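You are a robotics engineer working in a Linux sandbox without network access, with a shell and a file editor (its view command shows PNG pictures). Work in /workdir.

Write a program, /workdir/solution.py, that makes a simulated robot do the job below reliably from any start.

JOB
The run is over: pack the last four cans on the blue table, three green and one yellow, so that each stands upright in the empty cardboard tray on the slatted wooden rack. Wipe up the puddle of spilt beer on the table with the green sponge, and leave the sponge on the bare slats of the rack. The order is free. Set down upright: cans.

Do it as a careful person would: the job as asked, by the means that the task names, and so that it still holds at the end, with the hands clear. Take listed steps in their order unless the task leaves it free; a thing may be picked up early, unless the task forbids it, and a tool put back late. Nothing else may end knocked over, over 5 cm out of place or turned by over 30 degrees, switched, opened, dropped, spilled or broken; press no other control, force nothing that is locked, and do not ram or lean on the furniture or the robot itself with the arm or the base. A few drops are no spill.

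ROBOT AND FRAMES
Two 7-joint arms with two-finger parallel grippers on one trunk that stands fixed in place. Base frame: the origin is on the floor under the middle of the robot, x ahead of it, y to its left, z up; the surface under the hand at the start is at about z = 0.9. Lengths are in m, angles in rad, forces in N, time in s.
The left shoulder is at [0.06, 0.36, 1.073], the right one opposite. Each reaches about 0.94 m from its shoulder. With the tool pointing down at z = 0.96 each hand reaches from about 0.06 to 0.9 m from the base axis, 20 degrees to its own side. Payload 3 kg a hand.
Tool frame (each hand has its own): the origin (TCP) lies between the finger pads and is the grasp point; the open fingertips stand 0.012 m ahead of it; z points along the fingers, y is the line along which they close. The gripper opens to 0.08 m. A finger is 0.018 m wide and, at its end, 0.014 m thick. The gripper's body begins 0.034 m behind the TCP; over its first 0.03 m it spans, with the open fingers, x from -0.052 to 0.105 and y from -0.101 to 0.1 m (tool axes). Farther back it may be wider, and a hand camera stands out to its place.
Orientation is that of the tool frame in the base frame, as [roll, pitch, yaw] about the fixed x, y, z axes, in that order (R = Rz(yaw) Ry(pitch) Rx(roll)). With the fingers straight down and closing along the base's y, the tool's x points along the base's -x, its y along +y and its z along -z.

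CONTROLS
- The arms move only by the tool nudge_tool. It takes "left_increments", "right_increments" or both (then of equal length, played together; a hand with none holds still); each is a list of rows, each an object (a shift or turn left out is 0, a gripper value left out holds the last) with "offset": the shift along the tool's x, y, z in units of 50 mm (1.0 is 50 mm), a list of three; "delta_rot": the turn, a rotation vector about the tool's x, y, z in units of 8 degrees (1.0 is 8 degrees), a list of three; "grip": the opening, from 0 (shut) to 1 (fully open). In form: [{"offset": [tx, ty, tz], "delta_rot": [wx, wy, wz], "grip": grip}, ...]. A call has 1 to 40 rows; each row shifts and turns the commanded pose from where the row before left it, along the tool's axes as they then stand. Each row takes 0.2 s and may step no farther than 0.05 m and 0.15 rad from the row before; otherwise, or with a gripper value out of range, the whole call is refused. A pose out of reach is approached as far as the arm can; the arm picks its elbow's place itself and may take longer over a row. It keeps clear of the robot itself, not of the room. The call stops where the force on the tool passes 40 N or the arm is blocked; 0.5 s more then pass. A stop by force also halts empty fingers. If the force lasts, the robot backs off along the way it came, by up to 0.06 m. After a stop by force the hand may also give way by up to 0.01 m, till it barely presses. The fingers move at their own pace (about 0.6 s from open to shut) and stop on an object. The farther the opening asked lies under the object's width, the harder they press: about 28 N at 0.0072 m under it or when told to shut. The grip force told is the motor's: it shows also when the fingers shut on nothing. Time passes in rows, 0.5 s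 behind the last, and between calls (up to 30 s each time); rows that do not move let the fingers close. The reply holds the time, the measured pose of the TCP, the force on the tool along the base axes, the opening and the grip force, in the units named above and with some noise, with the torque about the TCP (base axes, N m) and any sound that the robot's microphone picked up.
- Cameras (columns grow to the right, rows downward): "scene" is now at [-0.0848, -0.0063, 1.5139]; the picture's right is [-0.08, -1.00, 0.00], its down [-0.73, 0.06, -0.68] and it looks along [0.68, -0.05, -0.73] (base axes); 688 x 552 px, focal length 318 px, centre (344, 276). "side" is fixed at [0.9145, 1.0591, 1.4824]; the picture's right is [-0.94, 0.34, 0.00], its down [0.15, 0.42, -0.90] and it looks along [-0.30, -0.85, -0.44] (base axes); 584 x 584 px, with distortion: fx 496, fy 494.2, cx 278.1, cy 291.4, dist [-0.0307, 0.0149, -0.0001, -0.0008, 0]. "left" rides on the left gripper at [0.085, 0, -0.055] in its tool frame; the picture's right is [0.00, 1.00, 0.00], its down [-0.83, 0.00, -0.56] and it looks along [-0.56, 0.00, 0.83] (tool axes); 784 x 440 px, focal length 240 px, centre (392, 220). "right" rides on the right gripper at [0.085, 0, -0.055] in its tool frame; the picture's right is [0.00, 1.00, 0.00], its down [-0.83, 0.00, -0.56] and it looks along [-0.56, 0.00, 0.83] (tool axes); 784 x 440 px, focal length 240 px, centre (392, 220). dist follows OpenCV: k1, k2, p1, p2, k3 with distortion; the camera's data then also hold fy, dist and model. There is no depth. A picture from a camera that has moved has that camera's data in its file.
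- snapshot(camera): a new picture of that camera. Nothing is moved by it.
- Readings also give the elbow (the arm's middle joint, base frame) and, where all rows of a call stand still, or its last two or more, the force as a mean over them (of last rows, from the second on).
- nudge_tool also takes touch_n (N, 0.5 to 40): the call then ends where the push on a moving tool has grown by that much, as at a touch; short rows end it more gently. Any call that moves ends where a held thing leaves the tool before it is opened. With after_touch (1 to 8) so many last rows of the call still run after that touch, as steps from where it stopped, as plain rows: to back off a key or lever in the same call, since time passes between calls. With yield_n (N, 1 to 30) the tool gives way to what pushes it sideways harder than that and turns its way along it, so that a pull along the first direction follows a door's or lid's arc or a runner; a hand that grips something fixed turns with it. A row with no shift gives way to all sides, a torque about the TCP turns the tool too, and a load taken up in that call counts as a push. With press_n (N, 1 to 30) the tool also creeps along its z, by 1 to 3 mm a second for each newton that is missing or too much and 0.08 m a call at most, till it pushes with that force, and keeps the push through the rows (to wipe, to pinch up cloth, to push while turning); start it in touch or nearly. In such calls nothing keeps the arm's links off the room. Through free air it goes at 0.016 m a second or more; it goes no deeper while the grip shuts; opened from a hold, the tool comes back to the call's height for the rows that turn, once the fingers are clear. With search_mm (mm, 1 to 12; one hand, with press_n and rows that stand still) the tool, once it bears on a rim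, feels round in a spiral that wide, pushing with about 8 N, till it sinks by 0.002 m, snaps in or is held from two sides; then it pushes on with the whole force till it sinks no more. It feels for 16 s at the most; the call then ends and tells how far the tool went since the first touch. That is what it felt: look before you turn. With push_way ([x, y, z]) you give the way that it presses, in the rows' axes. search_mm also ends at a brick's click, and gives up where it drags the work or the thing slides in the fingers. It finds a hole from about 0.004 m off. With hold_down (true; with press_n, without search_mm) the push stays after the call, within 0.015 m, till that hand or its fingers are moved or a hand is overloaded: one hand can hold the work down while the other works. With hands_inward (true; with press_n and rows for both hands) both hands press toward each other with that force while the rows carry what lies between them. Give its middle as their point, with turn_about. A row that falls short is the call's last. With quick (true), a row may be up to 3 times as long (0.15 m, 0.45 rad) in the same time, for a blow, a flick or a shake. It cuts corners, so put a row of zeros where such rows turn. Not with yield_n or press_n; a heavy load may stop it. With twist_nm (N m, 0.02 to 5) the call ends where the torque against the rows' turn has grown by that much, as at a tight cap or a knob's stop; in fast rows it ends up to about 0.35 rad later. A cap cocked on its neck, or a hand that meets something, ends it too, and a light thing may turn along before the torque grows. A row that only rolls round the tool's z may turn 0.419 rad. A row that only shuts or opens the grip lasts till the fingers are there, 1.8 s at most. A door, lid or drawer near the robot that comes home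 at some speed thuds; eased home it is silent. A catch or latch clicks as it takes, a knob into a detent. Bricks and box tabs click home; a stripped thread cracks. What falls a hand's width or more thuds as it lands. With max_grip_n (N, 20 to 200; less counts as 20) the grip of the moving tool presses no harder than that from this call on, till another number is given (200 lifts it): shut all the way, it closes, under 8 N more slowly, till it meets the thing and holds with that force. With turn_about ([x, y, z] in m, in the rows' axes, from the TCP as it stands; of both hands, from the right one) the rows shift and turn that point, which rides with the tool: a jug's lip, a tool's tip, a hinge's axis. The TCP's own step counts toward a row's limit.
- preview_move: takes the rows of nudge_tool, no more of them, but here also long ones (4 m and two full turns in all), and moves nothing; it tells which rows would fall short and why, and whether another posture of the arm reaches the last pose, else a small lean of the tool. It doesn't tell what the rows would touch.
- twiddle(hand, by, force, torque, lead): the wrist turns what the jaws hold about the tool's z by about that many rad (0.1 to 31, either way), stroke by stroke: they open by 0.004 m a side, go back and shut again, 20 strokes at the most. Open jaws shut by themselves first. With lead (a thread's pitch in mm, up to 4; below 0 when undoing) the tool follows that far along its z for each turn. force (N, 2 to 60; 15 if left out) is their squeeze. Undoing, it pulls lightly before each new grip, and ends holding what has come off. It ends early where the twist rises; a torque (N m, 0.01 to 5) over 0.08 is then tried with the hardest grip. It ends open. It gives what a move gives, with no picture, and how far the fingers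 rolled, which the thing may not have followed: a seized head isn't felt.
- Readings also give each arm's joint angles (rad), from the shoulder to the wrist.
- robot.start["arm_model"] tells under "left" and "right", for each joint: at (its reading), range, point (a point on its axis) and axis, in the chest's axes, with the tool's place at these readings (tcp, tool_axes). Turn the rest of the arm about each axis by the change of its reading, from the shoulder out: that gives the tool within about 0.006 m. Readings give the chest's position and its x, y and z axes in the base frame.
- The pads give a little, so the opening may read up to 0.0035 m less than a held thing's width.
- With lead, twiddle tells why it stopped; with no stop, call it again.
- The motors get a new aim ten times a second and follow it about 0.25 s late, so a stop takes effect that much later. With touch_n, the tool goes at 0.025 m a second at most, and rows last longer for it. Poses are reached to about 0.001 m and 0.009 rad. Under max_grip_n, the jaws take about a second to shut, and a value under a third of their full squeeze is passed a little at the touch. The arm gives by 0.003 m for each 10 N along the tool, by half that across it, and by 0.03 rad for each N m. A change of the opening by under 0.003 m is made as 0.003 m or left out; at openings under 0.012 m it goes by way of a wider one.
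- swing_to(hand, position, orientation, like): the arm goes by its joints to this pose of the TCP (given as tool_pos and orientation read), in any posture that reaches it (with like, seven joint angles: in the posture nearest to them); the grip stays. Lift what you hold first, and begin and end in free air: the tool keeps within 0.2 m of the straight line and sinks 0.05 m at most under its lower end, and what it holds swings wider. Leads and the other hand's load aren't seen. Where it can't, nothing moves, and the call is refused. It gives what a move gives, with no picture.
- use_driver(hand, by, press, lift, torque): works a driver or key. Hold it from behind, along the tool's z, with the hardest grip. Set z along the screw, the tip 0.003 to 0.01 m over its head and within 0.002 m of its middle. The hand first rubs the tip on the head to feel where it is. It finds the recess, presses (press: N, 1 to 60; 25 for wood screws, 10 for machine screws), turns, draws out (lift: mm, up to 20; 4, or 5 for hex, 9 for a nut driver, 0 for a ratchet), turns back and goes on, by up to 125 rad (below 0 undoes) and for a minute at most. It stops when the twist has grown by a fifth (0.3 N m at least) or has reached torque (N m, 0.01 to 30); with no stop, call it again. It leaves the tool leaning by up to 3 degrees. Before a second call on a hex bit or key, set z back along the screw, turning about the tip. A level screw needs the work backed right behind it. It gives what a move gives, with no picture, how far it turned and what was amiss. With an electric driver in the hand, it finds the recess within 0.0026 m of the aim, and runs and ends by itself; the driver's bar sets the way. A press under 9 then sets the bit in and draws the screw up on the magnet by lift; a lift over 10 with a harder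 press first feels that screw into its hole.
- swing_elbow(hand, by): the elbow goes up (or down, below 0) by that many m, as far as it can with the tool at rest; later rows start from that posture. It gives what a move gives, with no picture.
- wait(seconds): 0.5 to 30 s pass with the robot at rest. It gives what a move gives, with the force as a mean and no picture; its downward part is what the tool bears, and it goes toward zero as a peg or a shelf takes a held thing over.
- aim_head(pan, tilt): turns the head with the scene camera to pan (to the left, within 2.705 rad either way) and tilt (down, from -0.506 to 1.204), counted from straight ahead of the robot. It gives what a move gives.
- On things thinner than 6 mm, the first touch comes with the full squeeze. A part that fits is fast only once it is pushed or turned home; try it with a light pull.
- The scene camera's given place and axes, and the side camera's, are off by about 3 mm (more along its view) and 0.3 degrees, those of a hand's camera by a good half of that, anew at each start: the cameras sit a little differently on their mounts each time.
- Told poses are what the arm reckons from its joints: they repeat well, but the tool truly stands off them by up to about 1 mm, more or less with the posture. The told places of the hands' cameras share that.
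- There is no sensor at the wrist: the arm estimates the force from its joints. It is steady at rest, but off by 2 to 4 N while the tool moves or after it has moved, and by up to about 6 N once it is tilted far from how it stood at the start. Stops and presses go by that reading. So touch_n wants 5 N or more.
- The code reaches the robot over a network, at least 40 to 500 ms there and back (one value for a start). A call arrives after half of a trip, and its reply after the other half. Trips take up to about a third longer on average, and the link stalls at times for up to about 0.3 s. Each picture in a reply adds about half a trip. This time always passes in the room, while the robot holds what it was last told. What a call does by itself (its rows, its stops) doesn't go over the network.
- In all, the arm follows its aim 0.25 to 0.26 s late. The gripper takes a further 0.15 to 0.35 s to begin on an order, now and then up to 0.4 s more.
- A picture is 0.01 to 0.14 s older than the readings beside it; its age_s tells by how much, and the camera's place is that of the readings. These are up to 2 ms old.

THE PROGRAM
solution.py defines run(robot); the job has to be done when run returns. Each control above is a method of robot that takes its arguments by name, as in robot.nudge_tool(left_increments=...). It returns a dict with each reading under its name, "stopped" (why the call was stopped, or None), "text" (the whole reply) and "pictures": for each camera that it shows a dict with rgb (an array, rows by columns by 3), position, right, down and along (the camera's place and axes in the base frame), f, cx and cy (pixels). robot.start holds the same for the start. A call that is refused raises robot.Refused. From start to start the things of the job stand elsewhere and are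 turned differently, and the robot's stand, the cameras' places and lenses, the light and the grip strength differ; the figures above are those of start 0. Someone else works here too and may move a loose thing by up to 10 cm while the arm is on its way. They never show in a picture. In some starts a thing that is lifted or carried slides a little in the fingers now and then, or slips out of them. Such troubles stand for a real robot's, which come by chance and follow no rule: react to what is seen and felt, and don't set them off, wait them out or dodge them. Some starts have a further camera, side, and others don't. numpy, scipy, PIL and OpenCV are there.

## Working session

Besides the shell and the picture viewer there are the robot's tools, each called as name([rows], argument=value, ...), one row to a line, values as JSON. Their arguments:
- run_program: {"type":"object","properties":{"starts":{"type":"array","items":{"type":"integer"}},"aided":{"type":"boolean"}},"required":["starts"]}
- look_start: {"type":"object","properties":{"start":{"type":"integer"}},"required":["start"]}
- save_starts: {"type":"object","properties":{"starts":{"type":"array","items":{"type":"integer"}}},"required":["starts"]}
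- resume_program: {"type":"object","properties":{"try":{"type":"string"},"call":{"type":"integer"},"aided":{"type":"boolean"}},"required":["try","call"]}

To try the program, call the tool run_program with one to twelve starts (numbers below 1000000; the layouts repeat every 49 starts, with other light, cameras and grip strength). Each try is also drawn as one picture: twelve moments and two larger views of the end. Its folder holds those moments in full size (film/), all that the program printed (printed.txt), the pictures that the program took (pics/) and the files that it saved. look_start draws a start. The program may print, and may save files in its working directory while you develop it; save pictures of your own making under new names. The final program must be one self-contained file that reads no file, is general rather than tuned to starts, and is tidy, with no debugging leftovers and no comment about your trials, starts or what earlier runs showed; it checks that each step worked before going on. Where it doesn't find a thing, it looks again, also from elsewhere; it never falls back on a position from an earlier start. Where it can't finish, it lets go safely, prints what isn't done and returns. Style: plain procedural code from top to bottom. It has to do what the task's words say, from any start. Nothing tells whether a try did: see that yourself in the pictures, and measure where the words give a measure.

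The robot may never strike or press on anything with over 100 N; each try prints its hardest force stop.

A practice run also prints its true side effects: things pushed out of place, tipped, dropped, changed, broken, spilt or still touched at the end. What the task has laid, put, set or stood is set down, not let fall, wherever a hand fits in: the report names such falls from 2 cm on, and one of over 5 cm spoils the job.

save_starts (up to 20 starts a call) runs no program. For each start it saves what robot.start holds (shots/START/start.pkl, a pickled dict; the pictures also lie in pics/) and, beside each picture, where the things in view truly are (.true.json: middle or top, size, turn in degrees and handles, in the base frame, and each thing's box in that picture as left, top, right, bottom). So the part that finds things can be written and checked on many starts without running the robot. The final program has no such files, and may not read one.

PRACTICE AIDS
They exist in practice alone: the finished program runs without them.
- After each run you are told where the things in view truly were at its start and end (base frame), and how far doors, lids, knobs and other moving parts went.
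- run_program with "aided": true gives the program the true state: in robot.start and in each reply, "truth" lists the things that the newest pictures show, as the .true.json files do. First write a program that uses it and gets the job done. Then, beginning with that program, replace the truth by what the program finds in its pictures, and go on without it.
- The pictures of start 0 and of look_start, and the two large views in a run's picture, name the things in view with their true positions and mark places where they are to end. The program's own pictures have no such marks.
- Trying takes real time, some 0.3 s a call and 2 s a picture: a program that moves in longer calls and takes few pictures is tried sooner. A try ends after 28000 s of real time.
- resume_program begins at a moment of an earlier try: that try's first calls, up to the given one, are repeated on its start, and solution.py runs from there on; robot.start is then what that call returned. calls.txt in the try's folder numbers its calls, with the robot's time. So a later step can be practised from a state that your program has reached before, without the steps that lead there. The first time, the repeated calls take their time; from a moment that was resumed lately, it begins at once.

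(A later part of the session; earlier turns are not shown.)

```bash
cd /workdir; ls; ls dev; cat dev/build.sh; wc -l dev/core.py; sed -n 1,330p dev/core.py
```

```text
dev
pics
runs
shots
solution.py
start0
a.png
aided_main.py
build.sh
cast.py
core.py
core_v1.py
core_v2.py
core_v3.py
core_v4.py
core_v5.py
crop.py
crop2.py
crop3.py
data.py
devtail.py
ed.py
ev_all.py
ev_can.py
ev_end.py
ev_fall.py
ev_ph.py
ev_pud.py
ev_tab.py
ev_tr3.py
ev_tray.py
ev_tray2.py
exp_drop.py
exp_land.py
exp_letgo.py
exp_near.py
exp_pivot.py
exp_resume.py
exp_slide.py
exp_topple.py
fal_data.py
feat.py
lg.sh
lg2.sh
lib0.py
m1.png
m2.png
m2.py
masks.py
mont.py
motion.py
moved.py
moved2.py
pud.py
pud2.py
pv.py
st2.py
stats.py
summ.py
t1.py
tile.py
tplan.py
tplan2.py
up.py
util.py
vision.py
#!/bin/bash
cd /workdir/dev; if [ "$1" = final ]; then cp core.py ../solution.py; else cat core.py devtail.py > ../solution.py; fi; python -c "import ast;ast.parse(open('../solution.py').read())"; wc -l ../solution.py
1046 dev/core.py
"""Packs four cans into the tray on the rack, wipes up the beer and leaves the sponge on the rack's slats.

A hand's pose is (x, y, z, heading, tilt): heading is the side on which its camera stands, and tilt swings
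the fingers from straight down toward that side. A standing can is (x, y, height of its lid). The tray is
(x, y, direction across it away from the robot). A fallen can is (x, y, direction in which it points). The sponge
is (x, y, direction of its long side, height of the surface under it).
"""
from functools import lru_cache
from itertools import product

import cv2
import numpy as np
from scipy.spatial.transform import Rotation

TABLE_Z = 0.90
SCALE_Z = 0.934
RACK_Z = 0.942
TRAY_FLOOR_Z = 0.945
TRAY_RIM_Z = 1.016
TRAY_LENGTH, TRAY_DEPTH = 0.406, 0.271
CAN_COUNT = 4
CAN_R, LID_R, CAN_H = 0.033, 0.027, 0.157
SPONGE_LENGTH, SPONGE_WIDTH, SPONGE_H = 0.09, 0.06, 0.032
SPONGE_HOLD = 0.021  # the grasp point's height over the sponge's base

SIGHT = 0.8  # how far round the middle of a picture things are looked for
SHOULDER = {"left": np.array([0.06, 0.36, 1.073]), "right": np.array([0.06, -0.36, 1.073])}
NEAREST = 0.285  # how near to its shoulder a hand that points down can come on the table
SIDE = {"left": 1.0, "right": -1.0}
UP = np.array([0.0, 0.0, 1.0, 0.0, 0.0])
OPEN = 0.08
TILTS = (0.0, 0.22, 0.44, 0.66)
TRAY_SPOTS = ((-0.078, -0.143), (-0.078, -0.043), (-0.078, 0.043), (-0.078, 0.143),
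              (0.015, -0.143), (0.015, 0.143))  # (inward, along) from the tray's middle
GATE = -0.19  # where, inward from the tray's middle, a can is raised over the wall
HEADROOM = 0.03  # how high a can is carried over what lies under it
HAND_POINTS = np.array(
    [(x, y, -0.034) for x in np.linspace(-0.052, 0.105, 9) for y in np.linspace(-0.1, 0.1, 11)]
    + [(x, side * y, z) for x in (-0.009, 0.009) for side in (-1, 1)
       for y, z in ((0.04, 0.012), (0.054, 0.012), (0.059, -0.01), (0.065, -0.02), (0.068, -0.034))])

now = {}  # the latest readings
casts = {}  # each camera's tint


# ---------------------------------------------------------------- geometry

def unit(angle):
    return np.stack([np.cos(angle), np.sin(angle)], -1)


def distance(a, b):
    return np.linalg.norm(a[..., :2] - b[..., :2], axis=-1)


def bearing(a, b):
    return np.arctan2(b[1] - a[1], b[0] - a[0])


def point_in(frame, inward, along):
    return frame[:2] + inward * unit(frame[2]) + along * unit(frame[2] + np.pi / 2)


def place_in(frame, xy):
    offset = xy[..., :2] - frame[:2]
    return offset @ unit(frame[2]), offset @ unit(frame[2] + np.pi / 2)


def gap_to_tray(tray, xy):
    """How far xy lies outside the tray's walls; below 0 inside."""
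    inward, along = place_in(tray, xy)
    return np.maximum(np.abs(inward) - TRAY_DEPTH / 2, np.abs(along) - TRAY_LENGTH / 2)


def gap_to_lane(xy, a, b):
    share = np.clip((xy[:2] - a) @ (b - a) / ((b - a) @ (b - a)), 0, 1)
    return distance(xy, a + share * (b - a))


def grid(centre, reach, step, angle=0.0):
    ticks = np.arange(-round(reach / step), round(reach / step) + 1) * step
    return point_in(np.append(centre[:2], angle), ticks[:, None, None], ticks[None, :, None])


def ring(radius, count=24):
    return radius * unit(np.arange(count) * 2 * np.pi / count)


def disc(radius, step):
    return cv2.getStructuringElement(cv2.MORPH_ELLIPSE, (2 * round(radius / step) + 1,) * 2)


# ---------------------------------------------------------------- moving

def pose(xy, z, heading, tilt=0.0):
    return np.array([xy[0], xy[1], z, heading, tilt])


def tool_axes(p):
    ch, sh, ct, st = np.cos(p[3]), np.sin(p[3]), np.cos(p[4]), np.sin(p[4])
    return np.array([[ct * ch, sh, st * ch], [ct * sh, -ch, st * sh], [st, 0.0, -ct]])


def arm_posture(hand, p):
    """The arm's stretch from shoulder to wrist and, roughly, its last joint's angle."""
    fingers = tool_axes(p)[:, 2]
    flange = p[:3] - 0.207 * fingers
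    direction = bearing(SHOULDER[hand], flange)
    out = np.append(unit(direction), 0.0)
    out -= fingers * (out @ fingers)
    wrist = flange - 0.088 * out / np.linalg.norm(out)
    return np.linalg.norm(wrist - SHOULDER[hand]), SIDE[hand] * (p[3] - np.pi - direction)


def in_reach(hand, p):
    stretch, roll = arm_posture(hand, p)
    return 0.2 < stretch < 0.70 and -3.5 < roll < 1.9


def with_roll_near(hand, p, roll, period=2 * np.pi):
    """The pose turned by whole periods so that the last joint comes nearest to that angle."""
    turns = np.round((roll - arm_posture(hand, p)[1]) / period)
    return pose(p, p[2], p[3] + SIDE[hand] * period * turns, p[4])


def measured_axes(hand):
    return Rotation.from_euler("xyz", now[hand + "_orientation"]).as_matrix()


def current_pose(hand):
    axes, at = measured_axes(hand), now[hand + "_tool_pos"]
    p = pose(at, at[2], np.arctan2(axes[0, 1], -axes[1, 1]), np.arcsin(axes[2, 0]))
    return with_roll_near(hand, p, now[hand + "_joint angles"][6])


def rows_for(hand, path, step, turn):
    last, axes = current_pose(hand), measured_axes(hand)
    rows = []
    for goal in path:
        way = goal - last
        count = int(np.ceil(max(np.linalg.norm(way[:3]) / step, (np.linalg.norm(way[3:]) + 0.01) / turn)))
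        for p in np.linspace(last, goal, count + 1)[1:]:
            rotation = Rotation.from_matrix(axes.T @ tool_axes(p)).as_rotvec()
            rows.append({"offset": (axes.T @ (p - last)[:3] / 0.05).tolist(),
                         "delta_rot": (rotation / np.radians(8)).tolist()})
            last, axes = p, tool_axes(p)
    return rows


def move(robot, hand, path, step=0.045, **options):
    """Goes straight from pose to pose. True if the hand has come to the last one."""
    rows = rows_for(hand, path, step, 0.14)
    for first in range(0, len(rows), 40):
        now.update(robot.nudge_tool(**{hand + "_increments": rows[first:first + 40]}, **options))
        if now["stopped"]:
            return False
    miss = current_pose(hand) - path[-1]
    return np.linalg.norm(miss[:3]) < 0.008 and np.abs(miss[3:]).max() < 0.05


def path_is_free(robot, hand, path):
    return hand + " hand would fall short" not in robot.preview_move(
        **{hand + "_increments": rows_for(hand, path, 0.3, 0.6)})


def lower_till_touch(robot, hand, p, below):
    """Lowers what is held to at most so far below the pose. Gives the touch's height over the pose."""
    move(robot, hand, [pose(p, min(p[2] + 0.02, current_pose(hand)[2]), *p[3:])], step=0.005, touch_n=8)
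    if not now["stopped"]:
        move(robot, hand, [p - below * UP], step=0.0025, touch_n=5)
    return current_pose(hand)[2] - p[2]


def set_grip(robot, hand, width):
    now.update(robot.nudge_tool(**{hand + "_increments": [{"grip": width / OPEN}]}))


def holds_can(hand):
    return now[hand + "_grip_force"] > 8 and 0.05 < now[hand + "_gripper_width"] < 0.072


def holds_sponge(hand):
    return now[hand + "_grip_force"] > 4 and now[hand + "_gripper_width"] < 0.06


def rise(robot, hand, z):
    p = current_pose(hand)
    return p[2] > z - 0.005 or move(robot, hand, [pose(p, z, p[3], p[4])], step=0.03)


def park(robot, hand):
    """Takes the hand up and out to its side, clear of the other arm and of the scene camera's view."""
    rise(robot, hand, 1.17)
    pan = robot.start["head pan, tilt"][0]
    place = SHOULDER[hand][:2] + 0.36 * unit(pan + 0.5 * SIDE[hand])
    move(robot, hand, [pose(place, 1.30, pan + np.pi - SIDE[hand] * np.pi / 2)])
    now.update(robot.swing_elbow(hand=hand, by=0.2))


# ---------------------------------------------------------------- taking pictures

def colour_cast(picture):
    """The camera's tint, from the robot's grey parts at the foot of the picture."""
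    rgb = np.asarray(picture["rgb"], np.float32)
    greys = np.log(rgb[-len(rgb) // 4::2, ::2].reshape(-1, 3) + 8)
    greys = greys[(greys.min(1) > np.log(50)) & (greys.max(1) < np.log(245))]
    greys -= greys.mean(1, keepdims=True)
    cast = np.median(greys, axis=0)
    for radius in (0.12, 0.08, 0.06):
        cast = greys[np.linalg.norm(greys - cast, axis=1) < radius].mean(0)
    return cast


def make_view(picture, cast):
    """The camera's data with white-balanced log colours and a mask for each kind of surface."""
    rgb = np.asarray(picture["rgb"], np.float32)
    colour = np.log(cv2.GaussianBlur(rgb, (0, 0), 0.7) + 8) - cast
    light = colour.mean(2)
    green, blue = colour[..., 1] - colour[..., 0], colour[..., 2] - colour[..., 1]
    mint = (green > 0.08) & (green < 0.28) & (blue < -0.01) & (blue > -0.2)
    yellow = (blue < -0.35) & (green > 0.28 * blue) & (green < 0.05)
    label = (blue > 0.3) | ((green < -0.1) & (blue > 0.08))
    table = (green > 0.07) & (blue > 0.03)
    table_light = np.median(light[table]) if table.any() else 0.0
    masks = {
        "table": table,
        "paint": mint | yellow,
        "print": mint | yellow | label,
        "metal": ((np.hypot(green, blue) < 0.08) & (light > 4.2)) | (rgb.min(2) > 225),
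        "sponge": (green > 0.22) & (blue < -0.13) & (light < 4.95),
        "brown": (green < -0.06) & (blue < -0.1) & (green < 0.3 * blue),
        "beer": (np.hypot(green + 0.02, blue + 0.03) < 0.1) & (light < table_light - 0.15),
    }
    view = {key: np.asarray(picture[key], float) for key in ("position", "right", "down", "along", "f", "cx", "cy")}
    view["middle"] = seen_at(view, view["position"] + view["along"], TABLE_Z)[:2]
    return {**view, "colour": colour, **{name: mask.astype(np.float32) for name, mask in masks.items()}}


def seen_at(view, point, z):
    """Where the line of sight through the point meets that height."""
    camera = view["position"]
    return camera + (point - camera) * (z - camera[2]) / (point[2] - camera[2])


def pixels(view, xy, z):
    ray = np.concatenate([xy, np.broadcast_to(z, xy.shape[:-1])[..., None]], -1) - view["position"]
    scale = view["f"] / np.maximum(ray @ view["along"], 1e-3)
    return np.stack([view["cx"] - 0.5 + scale * (ray @ view["right"]),
                     view["cy"] - 0.5 + scale * (ray @ view["down"])], -1).astype(np.float32)


def sample(view, layer, xy, z):
    """The layer's values where the points xy (rows x columns x 2) at height z show."""
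    return cv2.remap(view[layer], pixels(view, xy, z), None, cv2.INTER_LINEAR)


def share_around(view, layer, xy, z, radius):
    return sample(view, layer, xy[None, None, :2] + ring(radius), z).mean()


def look(robot, camera):
    return make_view(robot.snapshot(camera=camera)["pictures"][camera], casts[camera])


def look_from_above(robot, xy):
    """A picture of that place by the nearer hand, which is parked again afterward."""
    hand = min(SIDE, key=lambda name: distance(SHOULDER[name], xy))
    direction = bearing(SHOULDER[hand], xy)
    stand = SHOULDER[hand][:2] + np.clip(distance(SHOULDER[hand], xy) - 0.14, 0.35, 0.72) * unit(direction)
    move(robot, hand, [with_roll_near(hand, pose(stand, 1.30, direction, 0.6), -np.pi)])
    view = look(robot, hand)
    park(robot, hand)
    return view


def views_round(robot):
    """Pictures of the table from one place after another, for as long as they are asked for."""
    for camera in ("scene", "left", "right"):
        yield look(robot, camera)
    pan, tilt = robot.start["head pan, tilt"]
    for turn in (0.4, -0.4):
        robot.aim_head(pan=pan + turn, tilt=tilt)
        view = look(robot, "scene")
        now.update(robot.aim_head(pan=pan, tilt=tilt))
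        yield view
    for turn in (0.0, 0.6, -0.6):
        yield look_from_above(robot, 0.6 * unit(pan + turn))


def search(robot, finder):
    for view in views_round(robot):
        found = finder(view)
        if found is not None:
            return found
    return None


# ---------------------------------------------------------------- finding things

def share_on_wall(view, layer, centres, top, depths):
    """For cans at these centres, the share of the wall toward the camera that shows this surface."""
    to_camera = view["position"][:2] - centres[:, None]
    facing = np.arctan2(to_camera[..., 1], to_camera[..., 0]) + np.linspace(-1.1, 1.1, 11)
    wall = centres[:, None] + (CAN_R - 0.001) * unit(facing)
    return np.mean([sample(view, layer, wall, top - depth).mean(1) for depth in depths], axis=0)


def lid_scores(view, centres, top):
    """How well each centre fits a bare lid over a painted shoulder."""
    metal = sample(view, "metal", centres[:, None] + np.vstack([ring(0.01, 6), ring(0.021, 16)]), top).mean(1)
    return metal * share_on_wall(view, "paint", centres, top, (0.011, 0.018)) ** 2


def find_lids(view, top, centre, reach):
    """The cans whose lids would lie at that height, the clearest first."""
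    points = grid(centre, reach, 0.003)
    metal = cv2.blur(sample(view, "metal", points, top), (11, 11))
    paint = cv2.blur(sample(view, "paint", points, top), (27, 27))
    points = points[(metal > 0.7) & (paint > 0.04) & (points[..., 0] > 0.1)][:30000]
    scores = lid_scores(view, points, top) if len(points) else np.zeros(1)
    cans = []
    while scores.max() > 0.4:
        near = distance(points, points[scores.argmax()]) < 0.05
        cans.append(np.append(points[near & (scores > 0.9 * scores.max())].mean(0), top))
        scores[near] = 0
    return cans


def fit_rim(view, can):
    """How clearly a rim shows near that can in a close picture, and the can's exact place."""
```

```bash
cd /workdir; sed -n 330,700p dev/core.py
```

```text
    """How clearly a rim shows near that can in a close picture, and the can's exact place."""
    centres = grid(can, 0.012, 0.0005).reshape(-1, 1, 2)
    rings = [sample(view, "colour", centres + ring(LID_R + off, 48), can[2]) for off in (-0.003, -0.001, 0.001)]
    scores = np.minimum(np.linalg.norm(np.diff(rings, axis=0), axis=3) / 0.6, 1).mean((0, 2))
    return scores.max(), np.append(centres[scores.argmax(), 0], can[2])


def find_can_near(view, can):
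    """The can that stands about there in a close picture, on the table or on something higher; or None."""
    fits = [fit_rim(view, lid) for base in (TABLE_Z, SCALE_Z, TRAY_FLOOR_Z)
            for lid in find_lids(view, base + CAN_H, can, 0.1) if distance(lid, can) < 0.03 + abs(lid[2] - can[2])]
    score, exact = max(fits, key=lambda fit: fit[0], default=(0.0, None))
    return exact if score > 0.45 else None


def is_on_rack(view, tray, xy):
    return gap_to_tray(tray, xy) < 0 or share_around(view, "brown", xy, RACK_Z, 0.06) > 0.4


def find_cans(view, tray):
    """The standing cans in the tray, on the rack and on the table."""
    cans = []
    for lid in find_lids(view, TABLE_Z + CAN_H, view["middle"], SIGHT):
        paint, grey, low_print = (
            share_on_wall(view, layer, lid[None, :2], lid[2], depth + np.linspace(0, 0.05, 6))[0]
            for layer, depth in (("paint", 0.03), ("metal", 0.03), ("print", 0.08)))
        raised = seen_at(view, lid, TRAY_FLOOR_Z + CAN_H)
        on_rack = is_on_rack(view, tray, raised)
        if paint > 0.05 + 0.2 * grey and (on_rack or low_print > 0.2):
            cans.append(raised if on_rack else lid)
    return cans


def best_fit(view, scorer, guess, stages):
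    """The best score and its (x, y, angle), narrowed down by stages of (reach, step, turn, count of angles)."""
    for reach, step, turn, count in stages:
        fits = []
        for angle in guess[2] + np.linspace(-turn, turn, count):
            points, scores = scorer(view, guess, reach, step, angle)
            fits.append((scores.max(), *points[scores.argmax()], angle))
        guess = np.array(max(fits)[1:])
    return max(fits)[0], guess


def fallen_scores(view, centre, reach, step, angle):
    """Points round centre and how well a can, lying on the table in that direction, fits at each."""
    points = grid(centre, reach + CAN_H / 2, step, angle)

    def share(layer, height, width):
        box = [2 * round(size / 2 / step) + 1 for size in (width, CAN_H - 0.012)]
        mask = sample(view, layer, points, TABLE_Z + height)
        filled = 0.3 * mask + 0.7 * cv2.morphologyEx(mask, cv2.MORPH_CLOSE, disc(0.014, step))
        return cv2.blur(filled, box, borderType=cv2.BORDER_CONSTANT)

    body = share("print", 0.01, 0.044) + share("print", CAN_R, 0.064) + share("print", 0.056, 0.044)
    scores = body / 3 * np.minimum(share("paint", CAN_R, 0.064) / 0.2, 1)
    return points.reshape(-1, 2), scores.ravel()


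def find_fallen(view, standing, centre, reach):
    """A can that lies within that reach of centre, or None."""
    view = {**view, "print": view["print"].copy()}
    for can in standing:
        rings = [pixels(view, can[:2] + ring(CAN_R + 0.005), z) for z in (can[2] - CAN_H, can[2])]
        cv2.fillConvexPoly(view["print"], cv2.convexHull(np.vstack(rings).astype(np.int32)), 0)
    stages = (reach, 0.006, 1.5, 16), (0.02, 0.002, 0.2, 17)
    score, can = best_fit(view, fallen_scores, np.append(centre[:2], 0.0), stages)
    return can if score > 0.62 else None


def end_detail(view, can):
    """How sharp the corners are on the end that a fallen can points with: a lid has a tab, a foot is smooth."""
    face = grid(np.array([0.0, TABLE_Z + CAN_R + 0.003]), 0.018, 0.001)
    light = sample(view, "colour", point_in(can, CAN_H / 2 - 0.003, face[..., :1]), face[..., 1]).mean(2)
    return cv2.cornerMinEigenVal(light - cv2.GaussianBlur(light, (0, 0), 2.0), 15)[7:-7, 7:-7].max()


def tray_scores(view, centre, reach, step, angle):
    """Points round centre and how well a tray, turned by that angle, fits at each."""
    points = grid(centre, reach + TRAY_LENGTH / 2, step, angle)
    length, depth, gap = (round(size / step) for size in (TRAY_LENGTH / 2, TRAY_DEPTH / 2, 0.004))
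    cans = cv2.dilate(sample(view, "paint", points, TRAY_RIM_Z), np.ones((round(0.04 / step),) * 2))

    def edges(z, axis):
        colour = sample(view, "colour", points, z)
        change = np.roll(colour, gap, axis) - np.roll(colour, -gap, axis)
        change -= 0.7 * change.mean(2, keepdims=True)
        return np.minimum(np.linalg.norm(change, axis=2) / 0.15, 1)

    across = edges(TRAY_RIM_Z, 0)
    rims = cv2.blur(across, (2 * length, 1))
    ends = cv2.blur(edges(TRAY_RIM_Z, 1) * (1 - 0.7 * cans), (1, 2 * depth))
    lines = [np.roll(rims, depth, 0), np.roll(rims, -depth, 0), np.roll(ends, length, 1), np.roll(ends, -length, 1)]
    if view["along"][2] > -0.9:  # a slanting view also shows the foot of the near wall
        lines.append(np.roll(cv2.blur(edges(RACK_Z, 0), (2 * length, 1)), depth, 0))
    inside = (2 * length - 4 * gap, 2 * depth - 4 * gap)
    cardboard = cv2.blur(np.maximum(sample(view, "brown", points, TRAY_RIM_Z), cans), inside)
    scores = (np.mean(lines, axis=0) - cv2.blur(across * (1 - cans), inside)) * cardboard ** 2
    return points[length:-length, length:-length].reshape(-1, 2), scores[length:-length, length:-length].ravel()


def find_tray(view, guess, reach, turn):
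    """The tray within that reach and turn of the guess, or None."""
    stages = (reach, 0.005, turn, 2 * round(turn / 0.05) + 1), (0.012, 0.002, 0.05, 11)
    score, tray = best_fit(view, tray_scores, guess, stages)
    return tray if score > 0.33 else None


def find_sponges(view, base, centre, reach):
    """Green blocks of the sponge's size that would lie at that height."""
    step = 0.002
    points = grid(centre, reach, step)
    footprint = sample(view, "sponge", points, base) * sample(view, "sponge", points, base + SPONGE_H) > 0.5
    footprint = cv2.morphologyEx(footprint.astype(np.uint8), cv2.MORPH_CLOSE, disc(0.005, step))
    sponges = []
    for outline in cv2.findContours(footprint, cv2.RETR_EXTERNAL, cv2.CHAIN_APPROX_SIMPLE)[0]:
        corners = points[0, 0] + step * cv2.boxPoints(cv2.minAreaRect(outline))[:, ::-1]
        short, long = sorted(np.diff(corners[:3], axis=0), key=np.linalg.norm)
        if 0.55 < np.linalg.norm(short) / SPONGE_WIDTH < 1.3 and 0.55 < np.linalg.norm(long) / SPONGE_LENGTH < 1.3:
            sponges.append(np.array([*corners.mean(0), np.arctan2(long[1], long[0]), base]))
    return sponges


def find_sponge(view):
    """The sponge on the table or on the rack, or None."""
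    fits = [(share_around(view, surface, sponge, base, 0.075), sponge)
            for base, surface in ((TABLE_Z, "table"), (RACK_Z, "brown"))
            for sponge in find_sponges(view, base, view["middle"], SIGHT)]
    share, sponge = max(fits, key=lambda fit: fit[0], default=(0.0, None))
    return sponge if share > 0.3 else None


def find_puddle(view):
    """The points of a dark patch with the table round it, and these with the clear table next to them; or None."""
    step = 0.003
    points = grid(view["middle"], SIGHT, step)
    beer, table = (sample(view, layer, points, TABLE_Z) for layer in ("beer", "table"))
    core, band = disc(0.036, step), disc(0.078, step) - np.pad(disc(0.06, step), 6)
    scores = cv2.filter2D(beer, -1, core / core.sum()) * cv2.filter2D(table, -1, band / band.sum())
    radii = np.arange(step, 0.075, step)[:, None]
    rays = points.reshape(-1, 2)[scores.argmax()] + radii[..., None] * ring(1.0, 72)
    clear = sample(view, "table", rays, TABLE_Z) > 0.5
    bounded = cv2.erode(clear.any(0).astype(np.uint8), np.ones((5, 1))).ravel() > 0
    if scores.max() * bounded.mean() < 0.45:
        return None
    edges = radii[clear.argmax(0), 0]
    wet = radii < np.where(bounded, edges, np.median(edges[bounded]))
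    return rays[wet], rays[bounded & (wet | (cv2.erode(clear.astype(np.uint8), np.ones((5, 5))) > 0))]


def beer_is_gone(view, site):
    """True if the table shows at all these points, with no beer on it."""
    beer, table = (sample(view, layer, site[None], TABLE_Z) > 0.5 for layer in ("beer", "table"))
    return beer.sum() < 6 and table.mean() > 0.9


def margins(free, step):
    """How far each point of a grid lies inside the free ones, small gaps aside."""
    closed = cv2.morphologyEx(free.astype(np.uint8), cv2.MORPH_CLOSE, disc(0.015, step))
    return step * cv2.distanceTransform(closed, cv2.DIST_L2, 5)


def find_rack_spot(view, hand, tray):
    """The hand's pose for setting the sponge well within the bare slats, or None."""
    points = grid(tray, SIGHT, 0.005)
    margin = margins(sample(view, "brown", points, RACK_Z) * sample(view, "brown", points, TABLE_Z) > 0.5, 0.005)
    free = (margin > 0.07) & (gap_to_tray(tray, points) > 0.14)
    points, margin = points[free], margin[free]
    for i in np.argsort(0.1 * distance(points, SHOULDER[hand]) - np.minimum(margin, 0.1)):
        p = with_roll_near(hand, pose(points[i], RACK_Z + SPONGE_HOLD, tray[2]), -2.0)
        if in_reach(hand, p + 0.04 * UP):
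            return p
    return None


def find_clear_place(view, fallen, tray):
    """The hand to carry a fallen can, the hand to tip it up and a clear place on the table for that; or None."""
    points = grid(view["middle"], SIGHT, 0.01)
    own = (distance(points, fallen) < 0.15) * sample(view, "print", points, TABLE_Z)
    margin = margins(sample(view, "table", points, TABLE_Z) + own > 0.5, 0.01)
    costs = 0.1 * distance(points, tray) - np.minimum(margin, 0.14)
    clear = points[margin > 0.11][np.argsort(costs[margin > 0.11])]
    for carrier, xy, hand in product(sorted(SIDE, key=lambda name: distance(SHOULDER[name], fallen)), clear, SIDE):
        direction = bearing(SHOULDER[hand], xy) + 1.35 * SIDE[hand]
        place = np.append(xy - 0.025 * unit(direction), direction)
        if (all(in_reach(carrier, grasp_across(carrier, can)) for can in (fallen, place))
                and all(in_reach(hand, p) for p in tipping_path(hand, place))):
            return carrier, hand, place
    return None


# ---------------------------------------------------------------- planning the packing

def grasp_depth(tilt):
    """How far under the lid the grasp point can go with the palm still clear of the can."""
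    return 0.030 - 0.017 * tilt


def hand_below(p, z):
    """The open hand's outermost points that lie under that height."""
    points = p[:3] + HAND_POINTS @ tool_axes(p).T
    return points[points[:, 2] < z + 0.002]


def clearance(p, cans):
    """The least sideways gap between the open hand and the cans."""
    return min([distance(hand_below(p, can[2]), can).min(initial=1.0) - CAN_R for can in cans], default=1.0)


def easiest_poses(hand, stops, tilt, cans):
    """The cost and poses of the best heading for these stops (xy, z) among the cans."""
    best = (np.inf, [])
    for heading in np.pi - SIDE[hand] * np.radians(np.arange(-60, 280, 8)):
        poses = [pose(xy, z, heading, tilt) for xy, z in stops]
        if all(in_reach(hand, p) for p in poses):
            gap = min(clearance(p, cans) for p in (poses[0], poses[-1]))
            stretch, roll = np.max([arm_posture(hand, p) for p in poses], axis=0)
            cost = 80 * max(0.0, 0.02 - gap) + 0.1 * (roll + 2.0) ** 2 + 30 * max(0.0, stretch - 0.66)
            if gap > 0.007 and cost < best[0]:
                best = (cost, poses)
    return best


def carry_height(start, end, cans, least):
    """How high a can's foot has to be carried on this lane."""
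    in_the_way = [can[2] for can in cans
                  if gap_to_lane(can, start[:2], end[:2]) < min(2 * CAN_R + 0.012, distance(can, start) - 0.002)]
    return max([least] + in_the_way) + HEADROOM


def plan_grasp(hand, can, tilt, others):
    """The cost of taking the can, and the pose for it."""
    z = can[2] - grasp_depth(tilt)
    cost, poses = easiest_poses(hand, [(can, z), (can, z + 0.13)], tilt, others)
    return cost + 2 * distance(can, SHOULDER[hand]), poses[:1]


def plan_set_down(hand, tray, spot, tilt, packed):
    """The cost, and the poses low before the tray, high before it, over the spot and at the spot."""
    gate, slot = (point_in(tray, inward, spot[1]) for inward in (GATE, spot[0]))
    if any(distance(can, slot) < 2 * CAN_R + 0.01 for can in packed):
        return np.inf, []
    hold = CAN_H - grasp_depth(tilt)
    over = carry_height(gate, slot, packed, TRAY_RIM_Z)
    stops = [(gate, SCALE_Z + HEADROOM), (gate, over), (slot, over), (slot, TRAY_FLOOR_Z)]
    cost, poses = easiest_poses(hand, [(xy, z + hold) for xy, z in stops], tilt, packed)
    return cost + 12 * (over - TRAY_RIM_Z) + 8 * (spot[0] - TRAY_SPOTS[0][0]), poses


def plan_packing(loose, packed, tray, failed):
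    """The moves of the easiest way to pack the loose cans, each (hand, can, spot, tilt).

    Room is kept for the cans that can't be taken yet. A way of taking a can that is listed as failed is chosen
    only if there is no other.
    """
    @lru_cache(None)
    def grasp_cost(i, rest, hand, tilt):
        tried = sum(h == hand and t == tilt and distance(can, loose[i]) < 0.03 for h, can, t, _ in failed)
        return plan_grasp(hand, loose[i], tilt, [loose[j] for j in rest] + packed)[0] + 5 * tried

    @lru_cache(None)
    def set_down_cost(spot, filled, hand, tilt):
        stood = [np.append(point_in(tray, *other), TRAY_FLOOR_Z + CAN_H) for other in filled]
        return plan_set_down(hand, tray, spot, tilt, packed + stood)[0]

    @lru_cache(None)
    def carry_cost(i, rest, spot):
        gate = point_in(tray, GATE, spot[1])
        return 15 * (carry_height(loose[i], gate, [loose[j] for j in rest], SCALE_Z) - SCALE_Z)

    @lru_cache(None)
    def room_cost(filled):
        if len(packed) + len(filled) >= CAN_COUNT:
            return 0.0
        costs = [(set_down_cost(spot, filled, *way), spot) for spot in TRAY_SPOTS for way in product(SIDE, TILTS)]
        return min([50.0] + [cost + room_cost(filled | {spot}) for cost, spot in costs if cost < np.inf])

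    @lru_cache(None)
    def easiest(left, filled):
        best = (100.0 * len(left) + room_cost(filled), [])
        for i, hand, tilt, spot in product(left, SIDE, TILTS, TRAY_SPOTS):
            cost = grasp_cost(i, left - {i}, hand, tilt) + set_down_cost(spot, filled, hand, tilt)
            if cost < np.inf:
                later_cost, later = easiest(left - {i}, filled | {spot})
                cost += carry_cost(i, left - {i}, spot) + 4 * tilt ** 2 + later_cost
                if cost < best[0]:
                    best = (cost, [(hand, loose[i], spot, tilt)] + later)
        return best

    return easiest(frozenset(range(len(loose))), frozenset())[1]


def plan_hand_over(view, loose, packed, tray):
    """The (hand, can, tilt, path) for moving a can to a clear place that both hands reach, or None."""
    points = grid(view["middle"], SIGHT, 0.01)
    clear = margins(sample(view, "table", points, TABLE_Z) > 0.5, 0.01) > 0.055
    points = points[clear & (gap_to_tray(tray, points) < 0.25)]
    if not len(points):
        return None
    place = min(points, key=lambda xy: max(distance(xy, shoulder) for shoulder in SHOULDER.values()))
    best = (np.inf, None)
    for can, hand, tilt in product(loose, SIDE, TILTS):
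        others = [other for other in loose if other is not can] + packed
        stops = [(place, z + CAN_H - grasp_depth(tilt)) for z in [SCALE_Z + HEADROOM] * 3 + [TABLE_Z]]
        cost, path = easiest_poses(hand, stops, tilt, others)
        cost += plan_grasp(hand, can, tilt, others)[0] + 4 * tilt ** 2
        if cost < best[0]:
            best = (cost, (hand, can, tilt, path))
    return best[1]


def grasp_across(hand, fallen, roll=-0.8):
    """The pose for taking a fallen can by its middle."""
    return with_roll_near(hand, pose(fallen, TABLE_Z + CAN_R + 0.004, fallen[2]), roll, np.pi)


def hand_fits(hand, p, standing, tray):
    gap = min(clearance(p, standing), gap_to_tray(tray, hand_below(p, TRAY_RIM_Z)).min())
    return in_reach(hand, p) and gap > 0.003


def plan_shift(view, hand, fallen, place, standing, tray):
    """The poses for taking a fallen can and for laying it on the place, pointing as that does if the wrist allows.

    None if the hand doesn't fit round the can.
    """
    def fits(p):
        over_rack = sample(view, "brown", hand_below(p, RACK_Z)[None, :, :2], RACK_Z).mean() > 0.1
        return hand_fits(hand, p, standing, tray) and not over_rack

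    def laid(p):
        return with_roll_near(hand, pose(place, grasp_across(hand, place)[2], place[2] + p[3] - fallen[2]), -0.8)

    grasps = [p for p in (grasp_across(hand, fallen, roll) for roll in (-2.4, 0.75)) if fits(p)]
    if not grasps:
        return None
    grasp = min(grasps, key=lambda p: max(abs(arm_posture(hand, q)[1] + 0.8) for q in (p, laid(p))))
    return grasp, laid(grasp) if in_reach(hand, laid(grasp)) else grasp_across(hand, place)


def tipping_path(hand, fallen):
    """The poses that tip a fallen can, held by its neck, up over the foot that it points with."""
    edge, hold = point_in(fallen, CAN_H / 2, 0.0), CAN_H - 0.024
    path = []
    for slope in np.linspace(0, np.pi / 2, 13):
        back, up = Rotation.from_euler("z", slope).apply([hold, CAN_R + 0.003, 0])[:2]
        path.append(pose(edge - back * unit(fallen[2]), TABLE_Z + up + 0.001, fallen[2], 0.7 - slope))
    turns = with_roll_near(hand, path[6], -0.8) - path[6]
    return [p + turns for p in path]


# ---------------------------------------------------------------- the cans

def locate_tray(robot, known):
    """The tray's exact place, or None. It is measured from above unless it still stands where it did."""
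    if known is not None:
        rough = find_tray(look(robot, "scene"), known, 0.15, 0.5)
        if rough is not None and distance(rough, known) < 0.025 and abs(rough[2] - known[2]) < 0.05:
            return known
    pan = robot.start["head pan, tilt"][0]
    rough = search(robot, lambda view: find_tray(view, np.append(view["middle"], pan), 0.55, 1.0))
    if rough is None:
        return None
    exact = find_tray(look_from_above(robot, rough), rough, 0.08, 0.15)
    return rough if exact is None else exact


def ruled_out(can, misses):
    return sum(distance(can, other) < 0.04 for other in misses) >= 2
```

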